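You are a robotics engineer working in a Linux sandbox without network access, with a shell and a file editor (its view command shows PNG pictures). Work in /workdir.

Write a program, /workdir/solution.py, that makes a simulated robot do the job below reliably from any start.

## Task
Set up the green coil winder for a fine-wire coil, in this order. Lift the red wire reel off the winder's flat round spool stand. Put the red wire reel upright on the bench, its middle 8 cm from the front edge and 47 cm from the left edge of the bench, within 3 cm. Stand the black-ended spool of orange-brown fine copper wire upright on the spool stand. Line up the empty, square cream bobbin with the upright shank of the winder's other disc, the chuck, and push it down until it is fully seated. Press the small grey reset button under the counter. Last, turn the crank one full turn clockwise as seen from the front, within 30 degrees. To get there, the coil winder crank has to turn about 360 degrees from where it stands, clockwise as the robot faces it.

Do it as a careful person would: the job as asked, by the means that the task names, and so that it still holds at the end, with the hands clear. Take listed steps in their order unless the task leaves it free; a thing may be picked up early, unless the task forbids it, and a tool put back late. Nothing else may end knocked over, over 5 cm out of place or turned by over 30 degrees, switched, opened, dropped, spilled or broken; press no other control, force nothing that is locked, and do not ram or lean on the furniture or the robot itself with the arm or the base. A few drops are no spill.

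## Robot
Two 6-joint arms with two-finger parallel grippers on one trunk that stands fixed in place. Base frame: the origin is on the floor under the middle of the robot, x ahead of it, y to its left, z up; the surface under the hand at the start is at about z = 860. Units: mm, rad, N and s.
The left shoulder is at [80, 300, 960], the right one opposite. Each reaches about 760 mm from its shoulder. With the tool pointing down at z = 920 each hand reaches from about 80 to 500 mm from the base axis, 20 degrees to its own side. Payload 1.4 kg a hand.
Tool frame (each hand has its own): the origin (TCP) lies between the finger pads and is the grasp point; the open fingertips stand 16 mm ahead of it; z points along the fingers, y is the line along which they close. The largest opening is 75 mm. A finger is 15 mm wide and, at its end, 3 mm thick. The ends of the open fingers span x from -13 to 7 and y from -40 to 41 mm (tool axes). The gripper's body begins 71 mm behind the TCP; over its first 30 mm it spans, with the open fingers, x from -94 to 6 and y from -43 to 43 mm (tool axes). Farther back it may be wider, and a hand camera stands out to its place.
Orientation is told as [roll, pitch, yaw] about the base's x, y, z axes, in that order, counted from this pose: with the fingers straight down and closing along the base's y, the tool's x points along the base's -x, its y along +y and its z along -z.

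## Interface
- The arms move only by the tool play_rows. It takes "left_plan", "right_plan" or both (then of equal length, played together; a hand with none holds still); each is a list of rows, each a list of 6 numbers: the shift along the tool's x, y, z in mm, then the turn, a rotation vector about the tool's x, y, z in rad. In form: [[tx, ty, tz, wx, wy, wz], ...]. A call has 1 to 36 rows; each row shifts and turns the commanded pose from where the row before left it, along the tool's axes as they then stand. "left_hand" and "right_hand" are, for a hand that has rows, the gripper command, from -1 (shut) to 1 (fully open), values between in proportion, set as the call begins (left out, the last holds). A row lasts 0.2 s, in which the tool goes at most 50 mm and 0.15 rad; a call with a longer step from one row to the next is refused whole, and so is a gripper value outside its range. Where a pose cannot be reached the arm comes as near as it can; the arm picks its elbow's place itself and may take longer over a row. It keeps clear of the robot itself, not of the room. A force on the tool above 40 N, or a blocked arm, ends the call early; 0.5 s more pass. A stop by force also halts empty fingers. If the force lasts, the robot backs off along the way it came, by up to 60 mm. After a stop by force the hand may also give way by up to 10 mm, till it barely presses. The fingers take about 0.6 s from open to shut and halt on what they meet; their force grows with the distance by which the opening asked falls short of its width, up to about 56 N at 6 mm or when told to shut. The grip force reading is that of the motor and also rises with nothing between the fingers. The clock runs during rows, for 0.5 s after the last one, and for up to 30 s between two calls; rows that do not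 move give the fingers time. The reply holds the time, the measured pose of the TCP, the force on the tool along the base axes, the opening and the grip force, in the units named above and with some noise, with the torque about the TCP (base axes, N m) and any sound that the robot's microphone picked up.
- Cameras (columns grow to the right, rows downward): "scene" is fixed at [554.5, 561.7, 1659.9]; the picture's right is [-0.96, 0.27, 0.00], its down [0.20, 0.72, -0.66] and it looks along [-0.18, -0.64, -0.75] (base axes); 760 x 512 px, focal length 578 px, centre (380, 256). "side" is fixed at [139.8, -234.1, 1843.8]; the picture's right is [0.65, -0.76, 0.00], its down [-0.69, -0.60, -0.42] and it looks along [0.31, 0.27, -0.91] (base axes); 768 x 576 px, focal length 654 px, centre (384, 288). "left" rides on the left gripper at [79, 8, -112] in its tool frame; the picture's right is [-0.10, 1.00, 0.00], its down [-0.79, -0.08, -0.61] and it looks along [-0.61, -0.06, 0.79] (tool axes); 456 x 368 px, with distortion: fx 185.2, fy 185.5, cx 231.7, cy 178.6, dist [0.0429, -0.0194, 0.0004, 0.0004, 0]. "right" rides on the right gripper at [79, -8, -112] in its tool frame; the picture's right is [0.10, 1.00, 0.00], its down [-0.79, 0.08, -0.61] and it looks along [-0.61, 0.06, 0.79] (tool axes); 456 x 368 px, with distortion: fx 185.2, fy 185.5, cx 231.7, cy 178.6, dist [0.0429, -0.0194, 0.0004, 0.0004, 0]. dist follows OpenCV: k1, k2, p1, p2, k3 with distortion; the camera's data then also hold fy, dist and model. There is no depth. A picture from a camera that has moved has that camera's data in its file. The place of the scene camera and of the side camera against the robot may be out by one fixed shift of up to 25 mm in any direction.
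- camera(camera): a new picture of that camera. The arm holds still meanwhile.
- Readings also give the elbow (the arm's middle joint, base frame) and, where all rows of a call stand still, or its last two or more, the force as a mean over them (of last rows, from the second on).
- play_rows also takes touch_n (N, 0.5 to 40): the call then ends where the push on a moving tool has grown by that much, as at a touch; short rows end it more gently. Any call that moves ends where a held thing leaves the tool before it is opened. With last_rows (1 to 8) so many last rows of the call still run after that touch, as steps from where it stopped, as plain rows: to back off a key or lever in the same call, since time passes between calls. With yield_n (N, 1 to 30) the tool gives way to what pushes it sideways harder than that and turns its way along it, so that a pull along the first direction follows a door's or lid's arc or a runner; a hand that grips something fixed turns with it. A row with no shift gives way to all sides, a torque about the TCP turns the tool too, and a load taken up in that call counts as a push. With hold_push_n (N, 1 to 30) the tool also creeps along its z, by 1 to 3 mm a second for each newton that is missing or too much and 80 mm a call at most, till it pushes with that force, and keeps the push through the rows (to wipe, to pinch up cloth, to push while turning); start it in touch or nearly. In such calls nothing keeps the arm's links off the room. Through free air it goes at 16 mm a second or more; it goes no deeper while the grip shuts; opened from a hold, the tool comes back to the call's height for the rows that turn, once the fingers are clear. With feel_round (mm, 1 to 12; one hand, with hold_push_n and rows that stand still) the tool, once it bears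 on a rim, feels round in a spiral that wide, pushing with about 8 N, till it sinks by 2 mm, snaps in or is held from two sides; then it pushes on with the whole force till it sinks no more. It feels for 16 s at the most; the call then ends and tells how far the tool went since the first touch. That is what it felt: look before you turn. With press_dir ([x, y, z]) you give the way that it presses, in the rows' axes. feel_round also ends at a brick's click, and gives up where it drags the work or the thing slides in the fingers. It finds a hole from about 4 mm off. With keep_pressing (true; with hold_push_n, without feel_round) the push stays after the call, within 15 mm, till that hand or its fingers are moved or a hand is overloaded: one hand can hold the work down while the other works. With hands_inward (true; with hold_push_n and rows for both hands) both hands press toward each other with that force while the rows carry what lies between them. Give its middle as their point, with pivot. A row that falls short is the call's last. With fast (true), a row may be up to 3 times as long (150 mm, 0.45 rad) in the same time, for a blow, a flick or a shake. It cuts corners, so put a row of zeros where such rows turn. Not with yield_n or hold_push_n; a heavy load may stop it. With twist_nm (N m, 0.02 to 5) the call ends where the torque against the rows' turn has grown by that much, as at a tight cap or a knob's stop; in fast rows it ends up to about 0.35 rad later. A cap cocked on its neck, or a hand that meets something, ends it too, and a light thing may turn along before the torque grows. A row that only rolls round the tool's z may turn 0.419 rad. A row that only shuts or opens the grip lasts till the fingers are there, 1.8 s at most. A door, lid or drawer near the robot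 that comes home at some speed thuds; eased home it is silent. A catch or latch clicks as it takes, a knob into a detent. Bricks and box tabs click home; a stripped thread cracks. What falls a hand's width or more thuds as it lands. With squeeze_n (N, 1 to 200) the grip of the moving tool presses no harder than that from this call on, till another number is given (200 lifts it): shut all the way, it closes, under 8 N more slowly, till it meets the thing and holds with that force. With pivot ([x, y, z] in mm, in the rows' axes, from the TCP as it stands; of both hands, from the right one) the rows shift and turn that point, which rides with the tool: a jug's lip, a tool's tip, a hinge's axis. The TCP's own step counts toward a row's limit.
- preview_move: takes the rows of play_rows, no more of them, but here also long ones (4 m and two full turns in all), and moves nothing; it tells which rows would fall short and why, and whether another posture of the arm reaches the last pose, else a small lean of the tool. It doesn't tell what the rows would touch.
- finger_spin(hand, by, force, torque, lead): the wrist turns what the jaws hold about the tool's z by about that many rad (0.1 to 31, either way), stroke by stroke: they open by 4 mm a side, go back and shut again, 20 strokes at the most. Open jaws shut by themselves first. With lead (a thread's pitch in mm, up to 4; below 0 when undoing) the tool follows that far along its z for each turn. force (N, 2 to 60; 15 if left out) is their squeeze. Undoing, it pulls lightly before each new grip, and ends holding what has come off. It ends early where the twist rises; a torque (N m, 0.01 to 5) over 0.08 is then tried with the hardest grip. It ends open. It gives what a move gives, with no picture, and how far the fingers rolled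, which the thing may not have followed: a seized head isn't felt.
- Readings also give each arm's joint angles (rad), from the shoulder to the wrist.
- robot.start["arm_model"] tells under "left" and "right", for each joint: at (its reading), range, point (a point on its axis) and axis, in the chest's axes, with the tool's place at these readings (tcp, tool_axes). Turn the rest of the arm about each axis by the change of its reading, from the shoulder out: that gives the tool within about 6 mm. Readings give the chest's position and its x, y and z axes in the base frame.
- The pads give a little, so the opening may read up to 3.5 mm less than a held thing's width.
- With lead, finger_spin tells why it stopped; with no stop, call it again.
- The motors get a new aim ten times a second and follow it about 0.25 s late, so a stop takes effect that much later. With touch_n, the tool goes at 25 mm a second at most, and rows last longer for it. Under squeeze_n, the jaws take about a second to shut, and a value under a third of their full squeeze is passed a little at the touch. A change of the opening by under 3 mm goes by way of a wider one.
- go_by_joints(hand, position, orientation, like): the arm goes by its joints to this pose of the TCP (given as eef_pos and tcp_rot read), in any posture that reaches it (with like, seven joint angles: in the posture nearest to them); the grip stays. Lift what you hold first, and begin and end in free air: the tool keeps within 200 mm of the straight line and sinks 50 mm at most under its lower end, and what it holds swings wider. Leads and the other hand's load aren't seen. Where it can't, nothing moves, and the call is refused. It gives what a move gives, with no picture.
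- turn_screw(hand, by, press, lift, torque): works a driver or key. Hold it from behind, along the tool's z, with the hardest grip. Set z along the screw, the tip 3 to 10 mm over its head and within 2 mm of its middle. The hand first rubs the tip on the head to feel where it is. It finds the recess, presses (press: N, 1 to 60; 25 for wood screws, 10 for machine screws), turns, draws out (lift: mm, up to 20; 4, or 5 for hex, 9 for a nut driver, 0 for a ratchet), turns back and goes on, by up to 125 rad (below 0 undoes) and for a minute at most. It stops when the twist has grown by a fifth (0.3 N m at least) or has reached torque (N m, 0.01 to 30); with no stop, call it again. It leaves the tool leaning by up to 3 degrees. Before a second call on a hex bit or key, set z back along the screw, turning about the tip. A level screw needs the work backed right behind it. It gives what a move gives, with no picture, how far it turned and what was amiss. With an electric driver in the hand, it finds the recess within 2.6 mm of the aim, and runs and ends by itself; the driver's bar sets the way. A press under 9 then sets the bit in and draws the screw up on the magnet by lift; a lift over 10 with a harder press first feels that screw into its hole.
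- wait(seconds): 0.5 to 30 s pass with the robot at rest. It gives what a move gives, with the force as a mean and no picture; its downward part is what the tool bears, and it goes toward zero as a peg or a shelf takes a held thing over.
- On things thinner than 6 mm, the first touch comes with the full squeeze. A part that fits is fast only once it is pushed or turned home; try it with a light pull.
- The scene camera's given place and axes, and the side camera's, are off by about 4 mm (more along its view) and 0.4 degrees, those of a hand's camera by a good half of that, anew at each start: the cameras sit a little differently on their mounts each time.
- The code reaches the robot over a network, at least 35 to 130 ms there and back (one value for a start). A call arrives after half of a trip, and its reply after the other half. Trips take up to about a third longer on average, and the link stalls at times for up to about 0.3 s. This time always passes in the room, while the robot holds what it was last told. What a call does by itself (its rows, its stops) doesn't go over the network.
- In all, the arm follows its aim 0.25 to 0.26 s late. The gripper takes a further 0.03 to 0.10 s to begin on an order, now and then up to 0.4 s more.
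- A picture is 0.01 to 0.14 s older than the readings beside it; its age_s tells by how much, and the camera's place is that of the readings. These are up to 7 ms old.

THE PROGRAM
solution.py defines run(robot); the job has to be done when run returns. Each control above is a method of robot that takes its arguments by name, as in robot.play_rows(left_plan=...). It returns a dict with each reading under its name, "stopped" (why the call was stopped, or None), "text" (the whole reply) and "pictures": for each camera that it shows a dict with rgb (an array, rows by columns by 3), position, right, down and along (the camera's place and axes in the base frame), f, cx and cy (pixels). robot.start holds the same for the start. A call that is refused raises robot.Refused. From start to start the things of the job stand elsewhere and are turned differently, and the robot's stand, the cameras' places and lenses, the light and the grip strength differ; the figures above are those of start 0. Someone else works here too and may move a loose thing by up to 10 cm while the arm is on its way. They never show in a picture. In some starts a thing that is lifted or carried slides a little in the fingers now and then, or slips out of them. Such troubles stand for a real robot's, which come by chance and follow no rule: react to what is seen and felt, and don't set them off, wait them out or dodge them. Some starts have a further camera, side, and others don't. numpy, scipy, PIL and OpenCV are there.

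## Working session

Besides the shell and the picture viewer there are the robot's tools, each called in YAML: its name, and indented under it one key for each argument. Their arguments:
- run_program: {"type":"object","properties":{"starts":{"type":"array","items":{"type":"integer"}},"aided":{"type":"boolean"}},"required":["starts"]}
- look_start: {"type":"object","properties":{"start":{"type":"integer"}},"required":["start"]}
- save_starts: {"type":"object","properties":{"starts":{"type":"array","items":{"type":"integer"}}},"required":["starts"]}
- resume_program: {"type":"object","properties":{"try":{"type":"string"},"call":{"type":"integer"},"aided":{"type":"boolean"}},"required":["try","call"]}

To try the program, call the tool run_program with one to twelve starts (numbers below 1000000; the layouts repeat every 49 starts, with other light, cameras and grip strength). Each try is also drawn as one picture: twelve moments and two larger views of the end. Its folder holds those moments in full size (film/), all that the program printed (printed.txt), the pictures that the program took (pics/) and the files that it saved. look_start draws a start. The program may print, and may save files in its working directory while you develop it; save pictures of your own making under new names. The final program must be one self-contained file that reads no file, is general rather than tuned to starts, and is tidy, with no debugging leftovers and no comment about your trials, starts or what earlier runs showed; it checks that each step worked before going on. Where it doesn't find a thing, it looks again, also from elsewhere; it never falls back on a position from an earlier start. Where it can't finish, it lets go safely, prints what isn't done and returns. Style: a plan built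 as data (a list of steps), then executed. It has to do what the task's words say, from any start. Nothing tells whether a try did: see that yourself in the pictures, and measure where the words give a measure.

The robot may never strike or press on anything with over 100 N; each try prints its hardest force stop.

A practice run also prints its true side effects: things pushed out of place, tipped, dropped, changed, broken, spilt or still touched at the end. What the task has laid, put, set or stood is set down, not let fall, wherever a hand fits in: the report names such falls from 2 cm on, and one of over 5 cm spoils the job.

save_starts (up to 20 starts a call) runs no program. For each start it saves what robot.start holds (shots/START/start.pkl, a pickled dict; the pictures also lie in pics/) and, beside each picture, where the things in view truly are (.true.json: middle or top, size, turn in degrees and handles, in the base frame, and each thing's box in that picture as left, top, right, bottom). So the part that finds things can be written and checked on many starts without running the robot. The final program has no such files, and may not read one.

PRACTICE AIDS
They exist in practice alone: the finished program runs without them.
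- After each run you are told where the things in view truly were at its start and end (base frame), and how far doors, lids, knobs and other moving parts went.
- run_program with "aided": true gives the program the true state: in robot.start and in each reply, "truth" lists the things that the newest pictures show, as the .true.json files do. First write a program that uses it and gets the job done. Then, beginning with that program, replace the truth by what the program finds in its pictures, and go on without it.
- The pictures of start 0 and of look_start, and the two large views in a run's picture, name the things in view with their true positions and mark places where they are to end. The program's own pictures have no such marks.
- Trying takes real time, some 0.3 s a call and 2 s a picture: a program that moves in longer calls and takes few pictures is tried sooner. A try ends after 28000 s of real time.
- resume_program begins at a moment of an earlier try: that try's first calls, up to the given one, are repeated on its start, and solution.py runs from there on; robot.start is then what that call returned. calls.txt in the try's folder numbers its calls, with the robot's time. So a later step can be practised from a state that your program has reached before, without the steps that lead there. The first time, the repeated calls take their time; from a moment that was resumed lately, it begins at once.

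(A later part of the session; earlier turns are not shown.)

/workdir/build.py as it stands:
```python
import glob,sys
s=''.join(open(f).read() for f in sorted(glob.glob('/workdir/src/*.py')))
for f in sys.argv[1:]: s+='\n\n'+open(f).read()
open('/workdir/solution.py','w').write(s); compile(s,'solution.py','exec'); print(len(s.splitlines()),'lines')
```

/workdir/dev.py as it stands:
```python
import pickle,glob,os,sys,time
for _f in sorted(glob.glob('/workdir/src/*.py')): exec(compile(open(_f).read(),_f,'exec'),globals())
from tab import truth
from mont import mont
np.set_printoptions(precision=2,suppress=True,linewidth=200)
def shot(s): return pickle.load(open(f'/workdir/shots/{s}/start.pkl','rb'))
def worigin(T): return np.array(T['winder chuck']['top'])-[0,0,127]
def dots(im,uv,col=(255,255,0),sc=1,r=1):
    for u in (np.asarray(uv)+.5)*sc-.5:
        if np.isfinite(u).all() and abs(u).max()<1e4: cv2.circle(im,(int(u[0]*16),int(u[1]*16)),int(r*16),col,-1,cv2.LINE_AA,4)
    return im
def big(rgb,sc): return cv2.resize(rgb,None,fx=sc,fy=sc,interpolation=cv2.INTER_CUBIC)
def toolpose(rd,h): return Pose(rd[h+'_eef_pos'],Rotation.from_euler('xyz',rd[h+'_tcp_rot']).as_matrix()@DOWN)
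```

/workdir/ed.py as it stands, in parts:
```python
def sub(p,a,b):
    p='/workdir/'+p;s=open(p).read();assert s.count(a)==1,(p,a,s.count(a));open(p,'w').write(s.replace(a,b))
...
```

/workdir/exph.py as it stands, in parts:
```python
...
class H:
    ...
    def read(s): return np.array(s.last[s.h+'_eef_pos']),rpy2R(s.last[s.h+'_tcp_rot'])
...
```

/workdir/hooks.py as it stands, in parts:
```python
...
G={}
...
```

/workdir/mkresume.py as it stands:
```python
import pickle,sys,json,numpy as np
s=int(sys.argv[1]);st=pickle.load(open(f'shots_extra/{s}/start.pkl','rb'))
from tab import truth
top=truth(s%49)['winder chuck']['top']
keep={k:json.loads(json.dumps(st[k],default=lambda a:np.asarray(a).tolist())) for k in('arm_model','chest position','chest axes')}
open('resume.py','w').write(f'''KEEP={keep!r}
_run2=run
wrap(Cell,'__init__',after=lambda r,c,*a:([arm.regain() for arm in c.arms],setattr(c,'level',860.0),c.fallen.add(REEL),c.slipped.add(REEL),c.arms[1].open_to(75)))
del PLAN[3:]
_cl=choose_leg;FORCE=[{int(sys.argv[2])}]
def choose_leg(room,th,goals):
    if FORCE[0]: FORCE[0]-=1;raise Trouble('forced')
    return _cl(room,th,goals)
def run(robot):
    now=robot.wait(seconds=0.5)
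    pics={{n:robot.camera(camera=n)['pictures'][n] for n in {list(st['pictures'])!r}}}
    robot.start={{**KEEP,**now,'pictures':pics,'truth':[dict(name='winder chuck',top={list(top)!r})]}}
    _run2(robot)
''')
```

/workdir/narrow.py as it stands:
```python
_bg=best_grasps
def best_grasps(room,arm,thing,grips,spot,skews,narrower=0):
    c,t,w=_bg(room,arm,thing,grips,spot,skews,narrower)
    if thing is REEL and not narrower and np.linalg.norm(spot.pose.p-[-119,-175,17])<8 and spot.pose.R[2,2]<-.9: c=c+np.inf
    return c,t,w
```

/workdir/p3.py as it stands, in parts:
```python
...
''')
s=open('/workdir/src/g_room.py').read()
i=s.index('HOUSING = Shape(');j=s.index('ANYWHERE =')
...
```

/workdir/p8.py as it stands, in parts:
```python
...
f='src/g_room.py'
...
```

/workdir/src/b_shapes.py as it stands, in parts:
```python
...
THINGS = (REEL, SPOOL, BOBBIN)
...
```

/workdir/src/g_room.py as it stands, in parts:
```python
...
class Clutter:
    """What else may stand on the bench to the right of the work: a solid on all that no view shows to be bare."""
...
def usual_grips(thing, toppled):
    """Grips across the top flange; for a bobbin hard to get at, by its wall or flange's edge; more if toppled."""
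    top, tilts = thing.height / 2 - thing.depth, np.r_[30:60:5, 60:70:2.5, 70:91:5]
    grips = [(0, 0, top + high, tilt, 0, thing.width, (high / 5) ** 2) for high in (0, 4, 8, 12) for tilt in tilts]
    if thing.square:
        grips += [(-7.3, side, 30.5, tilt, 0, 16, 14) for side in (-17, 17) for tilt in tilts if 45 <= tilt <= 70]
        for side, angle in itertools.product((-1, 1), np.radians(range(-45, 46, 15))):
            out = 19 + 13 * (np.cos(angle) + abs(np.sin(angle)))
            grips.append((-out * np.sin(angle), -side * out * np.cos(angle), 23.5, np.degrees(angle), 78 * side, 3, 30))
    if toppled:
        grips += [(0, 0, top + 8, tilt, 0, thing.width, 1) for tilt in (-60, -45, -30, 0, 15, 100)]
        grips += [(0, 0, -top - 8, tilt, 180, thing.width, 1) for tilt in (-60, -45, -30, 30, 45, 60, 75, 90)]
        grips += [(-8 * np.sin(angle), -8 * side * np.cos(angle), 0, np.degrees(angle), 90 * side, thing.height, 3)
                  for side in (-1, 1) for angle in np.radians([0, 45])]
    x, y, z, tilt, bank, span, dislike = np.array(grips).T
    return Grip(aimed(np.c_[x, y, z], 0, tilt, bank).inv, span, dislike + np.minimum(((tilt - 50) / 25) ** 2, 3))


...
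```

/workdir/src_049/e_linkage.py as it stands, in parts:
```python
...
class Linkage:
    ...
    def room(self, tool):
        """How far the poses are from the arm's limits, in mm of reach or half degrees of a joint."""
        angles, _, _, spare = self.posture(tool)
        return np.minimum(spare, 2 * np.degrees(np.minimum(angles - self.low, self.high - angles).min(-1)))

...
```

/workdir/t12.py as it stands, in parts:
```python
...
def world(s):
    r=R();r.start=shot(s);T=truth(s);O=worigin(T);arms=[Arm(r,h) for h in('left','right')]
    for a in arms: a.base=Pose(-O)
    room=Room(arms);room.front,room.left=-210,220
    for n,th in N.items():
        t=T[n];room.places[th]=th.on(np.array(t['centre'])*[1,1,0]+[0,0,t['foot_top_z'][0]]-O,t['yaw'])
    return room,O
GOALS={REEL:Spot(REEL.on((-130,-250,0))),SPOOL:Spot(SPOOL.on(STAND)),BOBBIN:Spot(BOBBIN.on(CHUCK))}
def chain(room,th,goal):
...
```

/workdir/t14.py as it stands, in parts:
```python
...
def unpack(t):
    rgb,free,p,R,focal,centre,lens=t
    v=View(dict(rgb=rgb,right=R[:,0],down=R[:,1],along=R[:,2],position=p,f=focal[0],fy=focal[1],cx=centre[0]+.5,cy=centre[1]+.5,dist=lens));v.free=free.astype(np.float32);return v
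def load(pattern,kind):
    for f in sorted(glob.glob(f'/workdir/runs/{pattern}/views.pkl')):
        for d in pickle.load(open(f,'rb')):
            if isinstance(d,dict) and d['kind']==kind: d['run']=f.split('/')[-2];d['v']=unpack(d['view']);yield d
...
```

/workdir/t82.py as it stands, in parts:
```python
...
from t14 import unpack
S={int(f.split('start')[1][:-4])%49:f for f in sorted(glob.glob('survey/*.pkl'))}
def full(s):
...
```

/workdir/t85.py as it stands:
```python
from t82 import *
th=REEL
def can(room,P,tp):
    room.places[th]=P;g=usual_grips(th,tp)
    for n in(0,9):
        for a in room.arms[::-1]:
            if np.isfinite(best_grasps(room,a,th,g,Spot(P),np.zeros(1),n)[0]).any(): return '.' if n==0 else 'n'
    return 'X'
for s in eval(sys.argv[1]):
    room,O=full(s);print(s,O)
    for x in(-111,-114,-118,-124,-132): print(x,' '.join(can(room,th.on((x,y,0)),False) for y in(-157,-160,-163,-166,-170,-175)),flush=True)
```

```bash
cd /workdir && python - <<'E'
from ed import *
sub('src/g_room.py','''    if toppled:
        grips += [(0, 0, top + 8''','''    else:
        grips += [(-10, 0, end * thing.height / 2, tilt, 90 - 90 * end, thing.width, 25)
                  for end in (1, -1) for tilt in (45, 60, 75)]
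    if toppled:
        grips += [(0, 0, top + 8''')
sub('src/g_room.py','''"""Grips across the top flange; for a bobbin hard to get at, by its wall or flange's edge; more if toppled."""''','''"""Grips across the top flange; if hard to get at, by wall, flange's edge or fingertips only; more if toppled."""''')
E
export OMP_NUM_THREADS=1 OPENBLAS_NUM_THREADS=1; (python t85.py 29,3 > o0.txt & python t85.py 0,36 > o1.txt; wait); paste o0.txt o1.txt
cat > tips.py <<'E'
_ug=usual_grips
def usual_grips(thing,toppled):
    g=_ug(thing,toppled);P=G['cell'].room.places.get(thing)
    if P and np.linalg.norm(P.p-[-119,-175,17])<8 and P.R[2,2]<-.9: g.dislike=np.where(g.dislike>24,g.dislike,np.inf)
    return g
E
python mkresume.py 274 0 && python build.py hooks.py narrow.py tips.py resume.py
```

```text
29 [590.  80. 860.]	0 [590.  30. 860.]
-111 X X n n . .	-111 X X n n . .
-114 X X n n . .	-114 X X n n . .
-118 n n n . . .	-118 n n n . . .
-124 . . . . . .	-124 . . . . . .
-132 . . . . . .	-132 . . . . . .
3 [740. 430. 860.]	36 [590. -20. 860.]
-111 X X n n . .	-111 X X n n . .
-114 X X n n . .	-114 X X n n . .
-118 n n n . . .	-118 n n n . . .
-124 . . . . . .	-124 . . . . . .
-132 . . . . . .	-132 . . . . . .
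1898 lines
```

resume_program:
  try: "042_start274"
  call: 31
  aided: true

```text
start 274: the program ran to its end; ended at 314 s after 123 calls; force stops 0; side effects: none; picture: runs/053_start274/film.png
truly, at the start (base frame, mm): insulated wire reel middle [622.0, -51.0, 1001.0], turned 29.0 degrees; fine copper wire spool middle [473.0, 231.0, 885.0], turned 164.0 degrees; winder spool stand top [610.0, -55.0, 984.0], turned -90.0 degrees; coil bobbin middle [677.0, 212.0, 882.0], turned -7.0 degrees; winder chuck top [590.0, 80.0, 987.0], turned -90.0 degrees; coil winder reset button middle [507.0, 85.0, 898.0], slid to -0.0 (shut 0.0, open 3.0); coil winder crank middle [475.0, -40.0, 899.0], turned to -0.0 degrees (shut 0.0, open 360.0); new field coil middle [537.0, -370.0, 876.0], turned -90.0 degrees; winding bench left drawer middle [584.0, -200.0, 743.0], slid to 0.0 (shut 0.0, open 386.0); varnish brush middle [637.0, -480.0, 867.0], turned -170.0 degrees; varnish tin middle [697.0, -370.0, 890.0], turned -90.0 degrees; coil winder spindle middle [590.0, 80.0, 986.0], turned to 0.0 degrees (shut 0.0, open 360.0)
truly, at the end (base frame, mm): insulated wire reel middle [458.0, -170.0, 877.0], turned -48.0 degrees; winding bench top [710.0, -700.0, 860.0], turned -90.0 degrees; fine copper wire spool middle [473.0, 231.0, 885.0], turned 164.0 degrees; winder spool stand top [610.0, -55.0, 984.0], turned -90.0 degrees; coil bobbin middle [677.0, 212.0, 882.0], turned -7.0 degrees; winder chuck top [590.0, 80.0, 987.0], turned -90.0 degrees; coil winder reset button middle [507.0, 85.0, 898.0], slid to -0.0 (shut 0.0, open 3.0); coil winder crank middle [475.0, -40.0, 899.0], turned to -0.0 degrees (shut 0.0, open 360.0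); new field coil middle [537.0, -370.0, 876.0], turned -90.0 degrees; coil winder spindle middle [590.0, 80.0, 986.0], turned to 0.0 degrees (shut 0.0, open 360.0); varnish brush middle [637.0, -480.0, 867.0], turned -170.0 degrees
truly, parts that move: coil winder reset button slides from 0 (shut) to 3 (open) mm: -0 at the start, -0 to -0 on the way, -0 at the end; coil winder crank turns from 0 (shut) to 360 (open) degrees: -0 at the start, -0 to -0 on the way, -0 at the end; winding bench left drawer slides from 0 (shut) to 386 (open) mm: 0 at the start, 0 to 0 on the way, 0 at the end; coil winder spindle turns from 0 (shut) to 360 (open) degrees: 0 at the start, 0 to 0 on the way, 0 at the end
Trouble: the right arm was stopped: stopped in row 13 (right hand): the held thing left the tool; the commanded pose is now the measured one.
Trouble: the right arm was stopped: stopped in row 10 (right hand): the held thing left the tool; the commanded pose is now the measured one.
The winder is set up.
```

```bash
cd /workdir && cp final_049.py solution.py; d=$(ls -d runs/* | tail -1); echo $d; sed -n '/STEP put the red/,$p' $d/log.txt | grep -E "LEG|TROUBLE|track|open_to 0" | head -24 | cut -c1-190
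```

```text
runs/053_start274
LEG red wire reel right cost 20.7 hand [ -10.    -0.   -17.5  180.  -105.     0. ] grasp [-129.2 -177.9   34.7   22.5   75.    -0.3] leave [-150.5 -257.1   38.9  -60.   -15.    22.5] to [-15
    track red wire reel sup 0.74 n 90 like 0.72 [-117.7 -174.4   17.7] yaw -46.3 lean 179.6 moved [ 2.2 -0.3  0.5] TRUE mid [-119. -175.   17.] yaw 79.0 tilt 180
    track red wire reel sup 0.90 n 25 like 0.00 [-117.7 -174.4   17.7] yaw -46.3 lean 179.6 moved [0. 0. 0.] TRUE mid [-119. -175.   17.] yaw 79.0 tilt 180
  r open_to 0 t94.7 F[-1.8 -1.2  2.3] w58.9 g51.9
    track red wire reel sup 0.79 n 131 like 0.79 [-118.2 -173.6   46.7] yaw -112.6 lean 179.1 moved [1.4 0.4 0.6] TRUE mid [-120. -174.   46.] yaw 80.0 tilt 179
LEG red wire reel right cost 1.2 hand [ -10.3   -0.3  -16.4  180.  -104.8    0.2] grasp [-128.  -175.9   63.3   15.4   74.4   -0.6] leave [-151.  -256.1   39.4  -59.8  -14.8   22.5] to [-156
TROUBLE the right arm was stopped: stopped in row 13 (right hand): the held thing left the tool; the commanded pose is now the measured one
TROUBLE the red wire reel is not between the fingers
LEG red wire reel right cost 4.5 hand [  -0.    -0.    -9.5  180.  -105.     0. ] grasp [-157.4 -184.8   26.7   15.    75.3   -0.2] leave [-151.2 -248.2   29.7  -60.   -15.     7.5] to [-156
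    track red wire reel sup 0.76 n 101 like 0.73 [-157.1 -185.6   17.9] yaw -172.6 lean 179.4 moved [ 0.2 -0.8  0.7] TRUE mid [-156. -185.   17.] yaw 61.0 tilt 180
    track red wire reel sup 0.73 n 80 like 0.71 [-155.7 -185.5   18.3] yaw -128.4 lean 179.0 moved [1.4 0.  0.4] TRUE mid [-156. -185.   17.] yaw 61.0 tilt 180
  r open_to 0 t160.8 F[-2.9 -1.3  2.8] w57.6 g51.5
    track red wire reel sup 0.81 n 118 like 0.79 [-157.1 -186.3   46.3] yaw -84.5 lean 178.4 moved [ 0.8  0.2 -0.2] TRUE mid [-158. -187.   45.] yaw 61.0 tilt 179
LEG red wire reel right cost 2.1 hand [  -0.7    0.    -9.4  180.  -102.7   -0.1] grasp [-157.6 -186.3   55.7   15.4   76.1   -1. ] leave [-151.4 -248.2   30.4  -60.1  -12.7    7.5] to [-156
    track red wire reel sup 0.74 n 110 like 0.74 [-114.8 -254.7  155.5] yaw 111.0 lean 122.2 moved [0.1 0.1 0. ] TRUE mid [-117. -254.  156.] yaw 33.0 tilt 122
    track red wire reel sup 0.78 n 114 like 0.78 [-155.6 -238.2   65. ] yaw 111.4 lean 91.6 moved [-0.1  0.2  0.6] TRUE mid [-157. -238.   65.] yaw 28.0 tilt 92
    track red wire reel sup 0.78 n 115 like 0.78 [-153.9 -239.3   62. ] yaw 111.6 lean 91.9 moved [-0.1 -0.1 -0.1] TRUE mid [-155. -239.   63.] yaw 28.0 tilt 92
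    track red wire reel sup 0.79 n 116 like 0.79 [-152.9 -239.6   29.7] yaw 111.5 lean 91.9 moved [-0.1  0.   0.2] TRUE mid [-154. -239.   30.] yaw 28.0 tilt 92
    track red wire reel sup 0.75 n 100 like 0.74 [-157.1 -242.7   29. ] yaw 111.6 lean 89.8 moved [-4.1 -3.5 -0.8] TRUE mid [-158. -242.   30.] yaw 29.0 tilt 90
LEG red wire reel right cost 1.5 hand [ 0.  -0.   1.5 -0.  67.5  0. ] grasp [-157.8 -241.4   29.   119.3  -22.3   -7.8] leave [-131.  -251.    19.     7.5   67.5    0. ] to [-131.  -251.    
    track red wire reel sup 0.80 n 100 like 0.80 [-157.5 -243.2   28.6] yaw 110.9 lean 90.7 moved [-0.4 -0.5 -0.3] TRUE mid [-158. -242.   30.] yaw 29.0 tilt 90
    track red wire reel sup 0.74 n 151 like 0.73 [-158.2 -243.6   29.4] yaw 110.8 lean 91.1 moved [-0.7 -0.4  0.7] TRUE mid [-158. -242.   30.] yaw 29.0 tilt 90
  r open_to 0 t232.1 F[ 2.6  3.4 -0.1] w58.3 g51.9
    track red wire reel sup 0.76 n 110 like 0.77 [-158.7 -244.    62.9] yaw 111.2 lean 90.6 moved [-0.1 -0.5  0.5] TRUE mid [-158. -243.   63.] yaw 29.0 tilt 90
```

```bash
cd /workdir && python - <<'E'
from ed import *
sub('src/g_room.py',"90 - 90 * end, thing.width, 25)","90 - 90 * end, thing.width, 80)")
E
cat > t86.py <<'E'
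import sys
src=sys.argv[1]
code=open('dev.py').read().replace('/workdir/src/',f'/workdir/{src}/');import types;m=types.ModuleType('dev');sys.modules['dev']=m;exec(code,m.__dict__)
from t12 import *
from t14 import unpack
S={int(f.split('start')[1][:-4])%49:f for f in sorted(glob.glob('survey/*.pkl'))}
for s in range(49):
    room,O=world(s)
    if src=='src': room.clutter=Clutter(-210,[unpack(t) for t in pickle.load(open(S[s],'rb'))] if s in S else [])
    print(s,' |'.join(chain(room,th,GOALS[th]) for th in THINGS),flush=True)
E
export OMP_NUM_THREADS=1 OPENBLAS_NUM_THREADS=1; time (timeout 560 python t86.py src_049 > o0.txt & timeout 560 python t86.py src > o1.txt; wait); wc -l o0.txt o1.txt; diff o0.txt o1.txt
```

```text
  49 o0.txt
  49 o1.txt
  98 total
real	2m11.848s
user	3m57.108s
sys	0m4.920s
```

```bash
cd /workdir && python build.py && awk 'length>120' solution.py; python -m pyflakes solution.py 2>&1 | head; cp solution.py cand_054.py; rm -rf src_054; cp -r src src_054; sed -n '/^def usual_grips/,/^def flat_to/p' solution.py; tail -c 300 src/g_room.py | cat -A | tail -3
```

```text
1784 lines
python3.13: No module named pyflakes
def usual_grips(thing, toppled):
    """Grips across the top flange; if hard to get at, by wall, flange's edge or fingertips only; more if toppled."""
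    top, tilts = thing.height / 2 - thing.depth, np.r_[30:60:5, 60:70:2.5, 70:91:5]
    grips = [(0, 0, top + high, tilt, 0, thing.width, (high / 5) ** 2) for high in (0, 4, 8, 12) for tilt in tilts]
    if thing.square:
        grips += [(-7.3, side, 30.5, tilt, 0, 16, 14) for side in (-17, 17) for tilt in tilts if 45 <= tilt <= 70]
        for side, angle in itertools.product((-1, 1), np.radians(range(-45, 46, 15))):
            out = 19 + 13 * (np.cos(angle) + abs(np.sin(angle)))
            grips.append((-out * np.sin(angle), -side * out * np.cos(angle), 23.5, np.degrees(angle), 78 * side, 3, 30))
    else:
        grips += [(-10, 0, end * thing.height / 2, tilt, 90 - 90 * end, thing.width, 80)
                  for end in (1, -1) for tilt in (45, 60, 75)]
    if toppled:
        grips += [(0, 0, top + 8, tilt, 0, thing.width, 1) for tilt in (-60, -45, -30, 0, 15, 100)]
        grips += [(0, 0, -top - 8, tilt, 180, thing.width, 1) for tilt in (-60, -45, -30, 30, 45, 60, 75, 90)]
        grips += [(-8 * np.sin(angle), -8 * side * np.cos(angle), 0, np.degrees(angle), 90 * side, thing.height, 3)
                  for side in (-1, 1) for angle in np.radians([0, 45])]
    x, y, z, tilt, bank, span, dislike = np.array(grips).T
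    return Grip(aimed(np.c_[x, y, z], 0, tilt, bank).inv, span, dislike + np.minimum(((tilt - 50) / 25) ** 2, 3))


def flat_to_pads(grip):
    if not np.isfinite(leg.cost + to_go[leg.goal]):$
        raise Trouble(f"no hand can carry the {thing.name} to its place")$
    return leg$
```

run_program:
  starts: [294,298,300,301,302,303,304,305,306,307,308,309]

```text
start 294: the program ran to its end; ended at 335 s after 175 calls; force stops 0; side effects: none; picture: runs/054_start294/film.png
truly, at the start (base frame, mm): insulated wire reel middle [579.0, -107.0, 1001.0], turned 52.0 degrees; fine copper wire spool middle [438.0, 88.0, 885.0], turned 95.0 degrees; winder spool stand top [610.0, -105.0, 984.0], turned -90.0 degrees; coil bobbin middle [586.0, 211.0, 882.0], turned -95.0 degrees; winder chuck top [590.0, 30.0, 987.0], turned -90.0 degrees; coil winder reset button middle [507.0, 35.0, 898.0], slid to -0.0 (shut 0.0, open 3.0); coil winder crank middle [475.0, -90.0, 899.0], turned to -0.0 degrees (shut 0.0, open 360.0); new field coil middle [532.0, -420.0, 876.0], turned -90.0 degrees; winding bench left drawer middle [584.0, -250.0, 743.0], slid to 0.0 (shut 0.0, open 386.0); varnish tin middle [692.0, -420.0, 890.0], turned -90.0 degrees; varnish brush middle [632.0, -530.0, 867.0], turned -170.0 degrees; coil winder spindle middle [590.0, 30.0, 986.0], turned to 0.0 degrees (shut 0.0, open 360.0)
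truly, at the end (base frame, mm): insulated wire reel middle [455.0, -219.0, 877.0], turned 15.0 degrees; fine copper wire spool middle [609.0, -106.0, 1009.0], turned 75.0 degrees; winder spool stand top [610.0, -105.0, 984.0], turned -90.0 degrees; coil bobbin middle [592.0, 29.0, 1009.0], turned -75.0 degrees; winder chuck top [590.0, 30.0, 987.0], turned -75.0 degrees; coil winder reset button middle [507.0, 35.0, 898.0], slid to -0.0 (shut 0.0, open 3.0); coil winder crank middle [475.0, -89.0, 899.0], turned to 361.8 degrees (shut 0.0, open 360.0); new field coil middle [532.0, -420.0, 876.0], turned -90.0 degrees
truly, parts that move: coil winder reset button slides from 0 (shut) to 3 (open) mm: -0 at the start, -0 to 3 on the way, -0 at the end; coil winder crank turns from 0 (shut) to 360 (open) degrees: -0 at the start, -0 to 361.8 on the way, 361.8 at the end; winding bench left drawer slides from 0 (shut) to 386 (open) mm: 0 at the start, 0 to 0 on the way, 0 at the end; coil winder spindle turns from 0 (shut) to 360 (open) degrees: 0 at the start, 0 to 2894.5 on the way, 2894.5 at the end
Trouble: the right arm was stopped: stopped in row 8 (right hand): the held thing left the tool; the commanded pose is now the measured one.
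The winder is set up.

start 298: the program ran to its end; ended at 277 s after 157 calls; force stops 0; side effects: none; picture: runs/054_start298/film.png
truly, at the start (base frame, mm): insulated wire reel middle [607.0, -44.0, 1001.0], turned -76.0 degrees; fine copper wire spool middle [446.0, 185.0, 885.0], turned -71.0 degrees; winder spool stand top [610.0, -55.0, 984.0], turned -90.0 degrees; coil bobbin middle [543.0, 281.0, 882.0], turned 91.0 degrees; winder chuck top [590.0, 80.0, 987.0], turned -90.0 degrees; coil winder reset button middle [507.0, 85.0, 898.0], slid to -0.0 (shut 0.0, open 3.0); coil winder crank middle [475.0, -40.0, 899.0], turned to -0.0 degrees (shut 0.0, open 360.0); new field coil middle [521.0, -370.0, 876.0], turned -90.0 degrees; winding bench left drawer middle [584.0, -200.0, 743.0], slid to 0.0 (shut 0.0, open 386.0); varnish brush middle [621.0, -480.0, 867.0], turned -170.0 degrees; varnish tin middle [681.0, -370.0, 890.0], turned -90.0 degrees; coil winder spindle middle [590.0, 80.0, 986.0], turned to 0.0 degrees (shut 0.0, open 360.0)
truly, at the end (base frame, mm): insulated wire reel middle [461.0, -173.0, 877.0], turned -72.0 degrees; fine copper wire spool middle [606.0, -55.0, 1009.0], turned -79.0 degrees; winder spool stand top [610.0, -55.0, 984.0], turned -90.0 degrees; coil bobbin middle [591.0, 79.0, 1009.0], turned 137.0 degrees; winder chuck top [590.0, 80.0, 987.0], turned -44.0 degrees; coil winder reset button middle [507.0, 85.0, 898.0], slid to -0.0 (shut 0.0, open 3.0); coil winder crank middle [475.0, -36.0, 900.0], turned to 365.8 degrees (shut 0.0, open 360.0); new field coil middle [521.0, -370.0, 876.0], turned -90.0 degrees; coil winder spindle middle [590.0, 80.0, 986.0], turned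 to 2926.1 degrees (shut 0.0, open 360.0); varnish brush middle [621.0, -480.0, 867.0], turned -170.0 degrees
truly, parts that move: coil winder reset button slides from 0 (shut) to 3 (open) mm: -0 at the start, -0 to 3 on the way, -0 at the end; coil winder crank turns from 0 (shut) to 360 (open) degrees: -0 at the start, -0.1 to 365.8 on the way, 365.8 at the end; winding bench left drawer slides from 0 (shut) to 386 (open) mm: 0 at the start, 0 to 0 on the way, 0 at the end; coil winder spindle turns from 0 (shut) to 360 (open) degrees: 0 at the start, -0.8 to 2926.1 on the way, 2926.1 at the end
The winder is set up.

start 300: the program ran to its end; ended at 287 s after 152 calls; force stops 0; side effects: none; picture: runs/054_start300/film.png
truly, at the start (base frame, mm): insulated wire reel middle [615.0, -73.0, 1001.0], turned -27.0 degrees; fine copper wire spool middle [430.0, 92.0, 885.0], turned 97.0 degrees; winder spool stand top [610.0, -55.0, 984.0], turned -90.0 degrees; coil bobbin middle [639.0, 233.0, 882.0], turned 178.0 degrees; winder chuck top [590.0, 80.0, 987.0], turned -90.0 degrees; coil winder reset button middle [507.0, 85.0, 898.0], slid to -0.0 (shut 0.0, open 3.0); coil winder crank middle [475.0, -40.0, 899.0], turned to -0.0 degrees (shut 0.0, open 360.0); new field coil middle [454.0, -370.0, 876.0], turned -90.0 degrees; varnish brush middle [554.0, -480.0, 867.0], turned -170.0 degrees; coil winder spindle middle [590.0, 80.0, 986.0], turned to 0.0 degrees (shut 0.0, open 360.0); varnish tin middle [614.0, -370.0, 890.0], turned -90.0 degrees; winding bench left drawer middle [584.0, -200.0, 743.0], slid to 0.0 (shut 0.0, open 386.0)
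truly, at the end (base frame, mm): insulated wire reel middle [461.0, -169.0, 877.0], turned -29.0 degrees; fine copper wire spool middle [609.0, -56.0, 1009.0], turned 89.0 degrees; winder spool stand top [610.0, -55.0, 984.0], turned -90.0 degrees; coil bobbin middle [590.0, 80.0, 1009.0], turned -151.0 degrees; winder chuck top [590.0, 80.0, 987.0], turned -63.0 degrees; coil winder reset button middle [507.0, 85.0, 898.0], slid to -0.0 (shut 0.0, open 3.0); coil winder crank middle [475.0, -38.0, 899.0], turned to 363.4 degrees (shut 0.0, open 360.0); new field coil middle [454.0, -370.0, 876.0], turned -90.0 degrees; varnish brush middle [554.0, -480.0, 867.0], turned -170.0 degrees; varnish tin middle [614.0, -370.0, 890.0], turned -90.0 degrees; coil winder spindle middle [590.0, 80.0, 986.0], turned to 2907.0 degrees (shut 0.0, open 360.0)
truly, parts that move: coil winder reset button slides from 0 (shut) to 3 (open) mm: -0 at the start, -0 to 3 on the way, -0 at the end; coil winder crank turns from 0 (shut) to 360 (open) degrees: -0 at the start, -0.3 to 363.4 on the way, 363.4 at the end; coil winder spindle turns from 0 (shut) to 360 (open) degrees: 0 at the start, -2.7 to 2907 on the way, 2907 at the end; winding bench left drawer slides from 0 (shut) to 386 (open) mm: 0 at the start, 0 to 0 on the way, 0 at the end
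The winder is set up.

start 301: the program ran to its end; ended at 331 s after 168 calls; force stops 0; side effects: none; picture: runs/054_start301/film.png
truly, at the start (base frame, mm): insulated wire reel middle [599.0, -64.0, 1001.0], turned -72.0 degrees; fine copper wire spool middle [446.0, 55.0, 885.0], turned -61.0 degrees; winder spool stand top [610.0, -55.0, 984.0], turned -90.0 degrees; coil bobbin middle [508.0, 236.0, 882.0], turned 32.0 degrees; winder chuck top [590.0, 80.0, 987.0], turned -90.0 degrees; coil winder reset button middle [507.0, 85.0, 898.0], slid to -0.0 (shut 0.0, open 3.0); coil winder crank middle [475.0, -40.0, 899.0], turned to -0.0 degrees (shut 0.0, open 360.0); new field coil middle [442.0, -370.0, 876.0], turned -90.0 degrees; varnish brush middle [542.0, -480.0, 867.0], turned -170.0 degrees; varnish tin middle [602.0, -370.0, 890.0], turned -90.0 degrees; coil winder spindle middle [590.0, 80.0, 986.0], turned to 0.0 degrees (shut 0.0, open 360.0); winding bench left drawer middle [584.0, -200.0, 743.0], slid to 0.0 (shut 0.0, open 386.0)
truly, at the end (base frame, mm): insulated wire reel middle [461.0, -169.0, 877.0], turned -69.0 degrees; fine copper wire spool middle [609.0, -55.0, 1009.0], turned -64.0 degrees; winder spool stand top [610.0, -55.0, 984.0], turned -90.0 degrees; coil bobbin middle [590.0, 79.0, 1009.0], turned 19.0 degrees; winder chuck top [590.0, 80.0, 987.0], turned -71.0 degrees; coil winder reset button middle [507.0, 85.0, 898.0], slid to -0.0 (shut 0.0, open 3.0); coil winder crank middle [475.0, -39.0, 899.0], turned to 362.4 degrees (shut 0.0, open 360.0); new field coil middle [442.0, -370.0, 876.0], turned -90.0 degrees; varnish brush middle [542.0, -480.0, 867.0], turned -170.0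 degrees; varnish tin middle [602.0, -370.0, 890.0], turned -90.0 degrees; coil winder spindle middle [590.0, 80.0, 986.0], turned to 2898.9 degrees (shut 0.0, open 360.0)
truly, parts that move: coil winder reset button slides from 0 (shut) to 3 (open) mm: -0 at the start, -0 to 3 on the way, -0 at the end; coil winder crank turns from 0 (shut) to 360 (open) degrees: -0 at the start, -0.1 to 362.4 on the way, 362.4 at the end; coil winder spindle turns from 0 (shut) to 360 (open) degrees: 0 at the start, -1 to 2898.9 on the way, 2898.9 at the end; winding bench left drawer slides from 0 (shut) to 386 (open) mm: 0 at the start, 0 to 0 on the way, 0 at the end
The winder is set up.

start 302: the program ran to its end; ended at 250 s after 139 calls; force stops 0; side effects: none; picture: runs/054_start302/film.png
truly, at the start (base frame, mm): insulated wire reel middle [561.0, -10.0, 1001.0], turned 42.0 degrees; fine copper wire spool middle [447.0, 227.0, 885.0], turned -2.0 degrees; winder spool stand top [610.0, -5.0, 984.0], turned -90.0 degrees; coil bobbin middle [645.0, 313.0, 882.0], turned 9.0 degrees; winder chuck top [590.0, 130.0, 987.0], turned -90.0 degrees; coil winder reset button middle [507.0, 135.0, 898.0], slid to -0.0 (shut 0.0, open 3.0); coil winder crank middle [475.0, 10.0, 899.0], turned to -0.0 degrees (shut 0.0, open 360.0); new field coil middle [443.0, -320.0, 876.0], turned -90.0 degrees; varnish brush middle [543.0, -430.0, 867.0], turned -170.0 degrees; varnish tin middle [603.0, -320.0, 890.0], turned -90.0 degrees; winding bench left drawer middle [584.0, -150.0, 743.0], slid to 0.0 (shut 0.0, open 386.0); coil winder spindle middle [590.0, 130.0, 986.0], turned to 0.0 degrees (shut 0.0, open 360.0)
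truly, at the end (base frame, mm): insulated wire reel middle [454.0, -119.0, 877.0], turned 78.0 degrees; fine copper wire spool middle [609.0, -6.0, 1009.0], turned -10.0 degrees; winder spool stand top [610.0, -5.0, 984.0], turned -90.0 degrees; coil bobbin middle [591.0, 132.0, 1009.0], turned 10.0 degrees; winder chuck top [590.0, 130.0, 987.0], turned -79.0 degrees; coil winder reset button middle [507.0, 135.0, 898.0], slid to -0.0 (shut 0.0, open 3.0); coil winder crank middle [475.0, 11.0, 899.0], turned to 361.4 degrees (shut 0.0, open 360.0); new field coil middle [443.0, -320.0, 876.0], turned -90.0 degrees; varnish brush middle [543.0, -430.0, 867.0], turned -170.0 degrees; varnish tin middle [603.0, -320.0, 890.0], turned -90.0 degrees; coil winder spindle middle [590.0, 130.0, 986.0], turned to 2890.8 degrees (shut 0.0, open 360.0)
truly, parts that move: coil winder reset button slides from 0 (shut) to 3 (open) mm: -0 at the start, -0 to 3 on the way, -0 at the end; coil winder crank turns from 0 (shut) to 360 (open) degrees: -0 at the start, -0.5 to 361.4 on the way, 361.4 at the end; winding bench left drawer slides from 0 (shut) to 386 (open) mm: 0 at the start, 0 to 0 on the way, 0 at the end; coil winder spindle turns from 0 (shut) to 360 (open) degrees: 0 at the start, -3.7 to 2890.9 on the way, 2890.8 at the end
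The winder is set up.

start 303: the program ran to its end; ended at 267 s after 150 calls; force stops 0; side effects: none; picture: runs/054_start303/film.png
truly, at the start (base frame, mm): insulated wire reel middle [608.0, -40.0, 1001.0], turned -127.0 degrees; fine copper wire spool middle [443.0, 75.0, 885.0], turned -41.0 degrees; winder spool stand top [610.0, -55.0, 984.0], turned -90.0 degrees; coil bobbin middle [503.0, 185.0, 882.0], turned 88.0 degrees; winder chuck top [590.0, 80.0, 987.0], turned -90.0 degrees; coil winder reset button middle [507.0, 85.0, 898.0], slid to -0.0 (shut 0.0, open 3.0); coil winder crank middle [475.0, -40.0, 899.0], turned to -0.0 degrees (shut 0.0, open 360.0); new field coil middle [455.0, -370.0, 876.0], turned -90.0 degrees; varnish brush middle [555.0, -480.0, 867.0], turned -170.0 degrees; coil winder spindle middle [590.0, 80.0, 986.0], turned to 0.0 degrees (shut 0.0, open 360.0); varnish tin middle [615.0, -370.0, 890.0], turned -90.0 degrees; winding bench left drawer middle [584.0, -200.0, 743.0], slid to 0.0 (shut 0.0, open 386.0)
truly, at the end (base frame, mm): insulated wire reel middle [461.0, -169.0, 877.0], turned -127.0 degrees; fine copper wire spool middle [607.0, -56.0, 1009.0], turned -48.0 degrees; winder spool stand top [610.0, -55.0, 984.0], turned -90.0 degrees; coil bobbin middle [592.0, 80.0, 1009.0], turned -142.0 degrees; winder chuck top [590.0, 80.0, 987.0], turned -50.0 degrees; coil winder reset button middle [507.0, 85.0, 898.0], slid to -0.0 (shut 0.0, open 3.0); coil winder crank middle [475.0, -37.0, 899.0], turned to 365.0 degrees (shut 0.0, open 360.0); new field coil middle [455.0, -370.0, 876.0], turned -90.0 degrees; varnish brush middle [555.0, -480.0, 867.0], turned -170.0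 degrees; varnish tin middle [615.0, -370.0, 890.0], turned -90.0 degrees; coil winder spindle middle [590.0, 80.0, 986.0], turned to 2920.1 degrees (shut 0.0, open 360.0)
truly, parts that move: coil winder reset button slides from 0 (shut) to 3 (open) mm: -0 at the start, -0 to 3 on the way, -0 at the end; coil winder crank turns from 0 (shut) to 360 (open) degrees: -0 at the start, -0.1 to 365 on the way, 365 at the end; coil winder spindle turns from 0 (shut) to 360 (open) degrees: 0 at the start, -0.5 to 2920.1 on the way, 2920.1 at the end; winding bench left drawer slides from 0 (shut) to 386 (open) mm: 0 at the start, 0 to 0 on the way, 0 at the end
The winder is set up.

start 304: the program ran to its end; ended at 243 s after 137 calls; force stops 0; side effects: none; picture: runs/054_start304/film.png
truly, at the start (base frame, mm): insulated wire reel middle [544.0, 31.0, 1000.0], turned -34.0 degrees; winding bench top [710.0, -600.0, 860.0], turned -90.0 degrees; fine copper wire spool middle [424.0, 219.0, 885.0], turned 151.0 degrees; winder spool stand top [610.0, 45.0, 984.0], turned -90.0 degrees; coil bobbin middle [544.0, 358.0, 882.0], turned 37.0 degrees; winder chuck top [590.0, 180.0, 987.0], turned -90.0 degrees; coil winder reset button middle [507.0, 185.0, 898.0], slid to -0.0 (shut 0.0, open 3.0); coil winder crank middle [475.0, 60.0, 899.0], turned to -0.0 degrees (shut 0.0, open 360.0); new field coil middle [443.0, -270.0, 876.0], turned -90.0 degrees; varnish tin middle [603.0, -270.0, 890.0], turned -90.0 degrees; coil winder spindle middle [590.0, 180.0, 986.0], turned to 0.0 degrees (shut 0.0, open 360.0); winding bench left drawer middle [584.0, -100.0, 743.0], slid to 0.0 (shut 0.0, open 386.0)
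truly, at the end (base frame, mm): insulated wire reel middle [458.0, -68.0, 877.0], turned -39.0 degrees; winding bench top [710.0, -600.0, 860.0], turned -90.0 degrees; fine copper wire spool middle [608.0, 45.0, 1009.0], turned 144.0 degrees; winder spool stand top [610.0, 45.0, 984.0], turned -90.0 degrees; coil bobbin middle [591.0, 180.0, 1009.0], turned 8.0 degrees; winder chuck top [590.0, 180.0, 987.0], turned -83.0 degrees; coil winder reset button middle [507.0, 185.0, 898.0], slid to -0.0 (shut 0.0, open 3.0); coil winder crank middle [475.0, 61.0, 899.0], turned to 360.8 degrees (shut 0.0, open 360.0); new field coil middle [443.0, -270.0, 876.0], turned -90.0 degrees; varnish brush middle [543.0, -380.0, 867.0], turned -170.0 degrees; coil winder spindle middle [590.0, 180.0, 986.0], turned to 2886.6 degrees (shut 0.0, open 360.0); varnish tin middle [603.0, -270.0, 890.0], turned -90.0 degrees
truly, parts that move: coil winder reset button slides from 0 (shut) to 3 (open) mm: -0 at the start, -0 to 3 on the way, -0 at the end; coil winder crank turns from 0 (shut) to 360 (open) degrees: -0 at the start, -1.1 to 360.8 on the way, 360.8 at the end; coil winder spindle turns from 0 (shut) to 360 (open) degrees: 0 at the start, -8.5 to 2886.6 on the way, 2886.6 at the end; winding bench left drawer slides from 0 (shut) to 386 (open) mm: 0 at the start, 0 to 0 on the way, 0 at the end
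The winder is set up.

start 305: the program ran to its end; ended at 277 s after 151 calls; force stops 0; side effects: none; picture: runs/054_start305/film.png
truly, at the start (base frame, mm): insulated wire reel middle [592.0, -156.0, 1001.0], turned -7.0 degrees; fine copper wire spool middle [453.0, 2.0, 885.0], turned 101.0 degrees; winder spool stand top [610.0, -155.0, 984.0], turned -90.0 degrees; coil bobbin middle [529.0, 166.0, 882.0], turned -50.0 degrees; winder chuck top [590.0, -20.0, 987.0], turned -90.0 degrees; coil winder reset button middle [507.0, -15.0, 898.0], slid to -0.0 (shut 0.0, open 3.0); coil winder crank middle [475.0, -140.0, 899.0], turned to -0.0 degrees (shut 0.0, open 360.0); new field coil middle [454.0, -470.0, 876.0], turned -90.0 degrees; winding bench left drawer middle [584.0, -300.0, 743.0], slid to 0.0 (shut 0.0, open 386.0); varnish tin middle [614.0, -470.0, 890.0], turned -90.0 degrees; varnish brush middle [554.0, -580.0, 867.0], turned -170.0 degrees; coil winder spindle middle [590.0, -20.0, 986.0], turned to 0.0 degrees (shut 0.0, open 360.0)
truly, at the end (base frame, mm): insulated wire reel middle [456.0, -269.0, 877.0], turned -10.0 degrees; fine copper wire spool middle [610.0, -157.0, 1009.0], turned 85.0 degrees; winder spool stand top [610.0, -155.0, 984.0], turned -90.0 degrees; coil bobbin middle [590.0, -18.0, 1009.0], turned -62.0 degrees; winder chuck top [590.0, -20.0, 987.0], turned -62.0 degrees; coil winder reset button middle [507.0, -15.0, 898.0], slid to -0.0 (shut 0.0, open 3.0); coil winder crank middle [475.0, -138.0, 899.0], turned to 363.5 degrees (shut 0.0, open 360.0); new field coil middle [454.0, -470.0, 876.0], turned -90.0 degrees; varnish tin middle [614.0, -470.0, 890.0], turned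 -90.0 degrees; varnish brush middle [554.0, -580.0, 867.0], turned -170.0 degrees
truly, parts that move: coil winder reset button slides from 0 (shut) to 3 (open) mm: -0 at the start, -0 to 3 on the way, -0 at the end; coil winder crank turns from 0 (shut) to 360 (open) degrees: -0 at the start, -0.2 to 363.5 on the way, 363.5 at the end; winding bench left drawer slides from 0 (shut) to 386 (open) mm: 0 at the start, 0 to 0 on the way, 0 at the end; coil winder spindle turns from 0 (shut) to 360 (open) degrees: 0 at the start, -1.6 to 2908.1 on the way, 2908.1 at the end
The winder is set up.

start 306: the program ran to its end; ended at 262 s after 150 calls; force stops 0; side effects: none; picture: runs/054_start306/film.png
truly, at the start (base frame, mm): insulated wire reel middle [610.0, -124.0, 1001.0], turned -158.0 degrees; fine copper wire spool middle [448.0, 92.0, 885.0], turned 103.0 degrees; winder spool stand top [610.0, -105.0, 984.0], turned -90.0 degrees; coil bobbin middle [549.0, 182.0, 882.0], turned -174.0 degrees; winder chuck top [590.0, 30.0, 987.0], turned -90.0 degrees; coil winder reset button middle [507.0, 35.0, 898.0], slid to -0.0 (shut 0.0, open 3.0); coil winder crank middle [475.0, -90.0, 899.0], turned to -0.0 degrees (shut 0.0, open 360.0); new field coil middle [490.0, -369.0, 876.0], turned -90.0 degrees; winding bench left drawer middle [584.0, -250.0, 743.0], slid to 0.0 (shut 0.0, open 386.0); varnish brush middle [590.0, -479.0, 867.0], turned -170.0 degrees; varnish tin middle [650.0, -369.0, 890.0], turned -90.0 degrees; coil winder spindle middle [590.0, 30.0, 986.0], turned to 0.0 degrees (shut 0.0, open 360.0)
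truly, at the end (base frame, mm): insulated wire reel middle [457.0, -217.0, 877.0], turned -158.0 degrees; fine copper wire spool middle [608.0, -105.0, 1009.0], turned 88.0 degrees; winder spool stand top [610.0, -105.0, 984.0], turned -90.0 degrees; coil bobbin middle [592.0, 29.0, 1009.0], turned -155.0 degrees; winder chuck top [590.0, 30.0, 987.0], turned -66.0 degrees; coil winder reset button middle [507.0, 35.0, 898.0], slid to -0.0 (shut 0.0, open 3.0); coil winder crank middle [475.0, -88.0, 899.0], turned to 363.0 degrees (shut 0.0, open 360.0); new field coil middle [490.0, -369.0, 876.0], turned -90.0 degrees; varnish brush middle [590.0, -479.0, 867.0], turned -170.0 degrees; varnish tin middle [650.0, -369.0, 890.0], turned -90.0 degrees
truly, parts that move: coil winder reset button slides from 0 (shut) to 3 (open) mm: -0 at the start, -0 to 3 on the way, -0 at the end; coil winder crank turns from 0 (shut) to 360 (open) degrees: -0 at the start, -0.2 to 363 on the way, 363 at the end; winding bench left drawer slides from 0 (shut) to 386 (open) mm: 0 at the start, 0 to 0 on the way, 0 at the end; coil winder spindle turns from 0 (shut) to 360 (open) degrees: 0 at the start, -1.3 to 2904 on the way, 2904 at the end
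The winder is set up.

start 307: the program ran to its end; ended at 263 s after 146 calls; force stops 0; side effects: none; picture: runs/054_start307/film.png
truly, at the start (base frame, mm): insulated wire reel middle [599.0, -50.0, 1001.0], turned 135.0 degrees; fine copper wire spool middle [410.0, 131.0, 885.0], turned -23.0 degrees; winder spool stand top [610.0, -55.0, 984.0], turned -90.0 degrees; coil bobbin middle [725.0, 269.0, 882.0], turned 172.0 degrees; winder chuck top [590.0, 80.0, 987.0], turned -90.0 degrees; coil winder reset button middle [507.0, 85.0, 898.0], slid to -0.0 (shut 0.0, open 3.0); coil winder crank middle [475.0, -40.0, 899.0], turned to -0.0 degrees (shut 0.0, open 360.0); new field coil middle [535.0, -370.0, 876.0], turned -90.0 degrees; winding bench left drawer middle [584.0, -200.0, 743.0], slid to 0.0 (shut 0.0, open 386.0); varnish brush middle [635.0, -480.0, 867.0], turned -170.0 degrees; varnish tin middle [695.0, -370.0, 890.0], turned -90.0 degrees; coil winder spindle middle [590.0, 80.0, 986.0], turned to 0.0 degrees (shut 0.0, open 360.0)
truly, at the end (base frame, mm): insulated wire reel middle [462.0, -167.0, 877.0], turned 135.0 degrees; fine copper wire spool middle [607.0, -55.0, 1009.0], turned -30.0 degrees; winder spool stand top [610.0, -55.0, 984.0], turned -90.0 degrees; coil bobbin middle [591.0, 79.0, 1009.0], turned -168.0 degrees; winder chuck top [590.0, 80.0, 987.0], turned -77.0 degrees; coil winder reset button middle [507.0, 85.0, 898.0], slid to -0.0 (shut 0.0, open 3.0); coil winder crank middle [475.0, -39.0, 899.0], turned to 361.6 degrees (shut 0.0, open 360.0); new field coil middle [535.0, -370.0, 876.0], turned -90.0 degrees; coil winder spindle middle [590.0, 80.0, 986.0], turned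 to 2892.5 degrees (shut 0.0, open 360.0); varnish brush middle [635.0, -480.0, 867.0], turned -170.0 degrees
truly, parts that move: coil winder reset button slides from 0 (shut) to 3 (open) mm: -0 at the start, -0 to 3 on the way, -0 at the end; coil winder crank turns from 0 (shut) to 360 (open) degrees: -0 at the start, -0.1 to 361.6 on the way, 361.6 at the end; winding bench left drawer slides from 0 (shut) to 386 (open) mm: 0 at the start, 0 to 0 on the way, 0 at the end; coil winder spindle turns from 0 (shut) to 360 (open) degrees: 0 at the start, -0.4 to 2892.5 on the way, 2892.5 at the end
The winder is set up.

start 308: the program ran to its end; ended at 318 s after 176 calls; force stops 0; side effects: none; picture: runs/054_start308/film.png
truly, at the start (base frame, mm): insulated wire reel middle [569.0, -58.0, 1001.0], turned -10.0 degrees; fine copper wire spool middle [456.0, 260.0, 885.0], turned 14.0 degrees; winder spool stand top [610.0, -55.0, 984.0], turned -90.0 degrees; coil bobbin middle [422.0, 167.0, 882.0], turned -20.0 degrees; winder chuck top [590.0, 80.0, 987.0], turned -90.0 degrees; coil winder reset button middle [507.0, 85.0, 898.0], slid to -0.0 (shut 0.0, open 3.0); coil winder crank middle [475.0, -40.0, 899.0], turned to -0.0 degrees (shut 0.0, open 360.0); new field coil middle [446.0, -370.0, 876.0], turned -90.0 degrees; varnish brush middle [546.0, -480.0, 867.0], turned -170.0 degrees; varnish tin middle [606.0, -370.0, 890.0], turned -90.0 degrees; winding bench left drawer middle [584.0, -200.0, 743.0], slid to 0.0 (shut 0.0, open 386.0); coil winder spindle middle [590.0, 80.0, 986.0], turned to 0.0 degrees (shut 0.0, open 360.0)
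truly, at the end (base frame, mm): insulated wire reel middle [456.0, -167.0, 877.0], turned -40.0 degrees; fine copper wire spool middle [611.0, -54.0, 1009.0], turned -23.0 degrees; winder spool stand top [610.0, -55.0, 984.0], turned -90.0 degrees; coil bobbin middle [592.0, 78.0, 1009.0], turned 1.0 degrees; winder chuck top [590.0, 80.0, 987.0], turned -89.0 degrees; coil winder crank middle [475.0, -40.0, 899.0], turned to 360.1 degrees (shut 0.0, open 360.0); new field coil middle [446.0, -370.0, 876.0], turned -90.0 degrees; varnish brush middle [546.0, -480.0, 867.0], turned -170.0 degrees; varnish tin middle [606.0, -370.0, 890.0], turned -90.0 degrees; coil winder spindle middle [590.0, 80.0, 986.0], turned to 2880.9 degrees (shut 0.0, open 360.0); winding bench left drawer middle [584.0, -200.0, 743.0], slid to 0.0 (shut 0.0, open 386.0)
truly, parts that move: coil winder reset button slides from 0 (shut) to 3 (open) mm: -0 at the start, -0 to 3 on the way, -0 at the end; coil winder crank turns from 0 (shut) to 360 (open) degrees: -0 at the start, -0.2 to 360.1 on the way, 360.1 at the end; winding bench left drawer slides from 0 (shut) to 386 (open) mm: 0 at the start, 0 to 0 on the way, 0 at the end; coil winder spindle turns from 0 (shut) to 360 (open) degrees: 0 at the start, -1.9 to 2880.9 on the way, 2880.9 at the end
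Trouble: the fine wire spool does not show in the fingers.
The winder is set up.

start 309: the program ran to its end; ended at 375 s after 199 calls; force stops 0; side effects: none; picture: runs/054_start309/film.png
truly, at the start (base frame, mm): insulated wire reel middle [598.0, -164.0, 1001.0], turned 113.0 degrees; fine copper wire spool middle [459.0, 92.0, 885.0], turned -166.0 degrees; winder spool stand top [610.0, -155.0, 984.0], turned -90.0 degrees; coil bobbin middle [698.0, 151.0, 882.0], turned 160.0 degrees; winder chuck top [590.0, -20.0, 987.0], turned -90.0 degrees; coil winder reset button middle [507.0, -15.0, 898.0], slid to -0.0 (shut 0.0, open 3.0); coil winder crank middle [475.0, -140.0, 899.0], turned to -0.0 degrees (shut 0.0, open 360.0); new field coil middle [528.0, -470.0, 876.0], turned -90.0 degrees; winding bench left drawer middle [584.0, -300.0, 743.0], slid to 0.0 (shut 0.0, open 386.0); varnish tin middle [688.0, -470.0, 890.0], turned -90.0 degrees; coil winder spindle middle [590.0, -20.0, 986.0], turned to 0.0 degrees (shut 0.0, open 360.0); varnish brush middle [628.0, -580.0, 867.0], turned -170.0 degrees
truly, at the end (base frame, mm): insulated wire reel middle [457.0, -269.0, 877.0], turned 91.0 degrees; fine copper wire spool middle [610.0, -157.0, 1009.0], turned 176.0 degrees; winder spool stand top [610.0, -155.0, 984.0], turned -90.0 degrees; coil bobbin middle [591.0, -18.0, 1009.0], turned -165.0 degrees; winder chuck top [590.0, -20.0, 987.0], turned -74.0 degrees; coil winder reset button middle [507.0, -15.0, 898.0], slid to -0.0 (shut 0.0, open 3.0); coil winder crank middle [475.0, -139.0, 899.0], turned to 362.0 degrees (shut 0.0, open 360.0); new field coil middle [528.0, -470.0, 876.0], turned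 -90.0 degrees; blue component cabinet valves drawer middle [157.0, 753.0, 1021.0], slid to -0.0 (shut 0.0, open 125.0); blue component cabinet motors six volt drawer middle [157.0, 753.0, 1096.0], slid to -0.0 (shut 0.0, open 125.0); winding bench left drawer middle [584.0, -300.0, 743.0], slid to 0.0 (shut 0.0, open 386.0); coil winder spindle middle [590.0, -20.0, 986.0], turned to 2895.8 degrees (shut 0.0, open 360.0)
truly, parts that move: coil winder reset button slides from 0 (shut) to 3 (open) mm: -0 at the start, -0 to 3 on the way, -0 at the end; coil winder crank turns from 0 (shut) to 360 (open) degrees: -0 at the start, -0 to 362 on the way, 362 at the end; winding bench left drawer slides from 0 (shut) to 386 (open) mm: 0 at the start, 0 to 0 on the way, 0 at the end; coil winder spindle turns from 0 (shut) to 360 (open) degrees: 0 at the start, 0 to 2895.8 on the way, 2895.8 at the end; blue component cabinet motors six volt drawer slides from 0 (shut) to 125 (open) mm: -0 at the start, -0 to -0 on the way, -0 at the end; blue component cabinet valves drawer slides from 0 (shut) to 125 (open) mm: -0 at the start, -0 to -0 on the way, -0 at the end
Trouble: the right arm was stopped: stopped in row 10 (right hand): the held thing left the tool; the commanded pose is now the measured one.
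The winder is set up.
```

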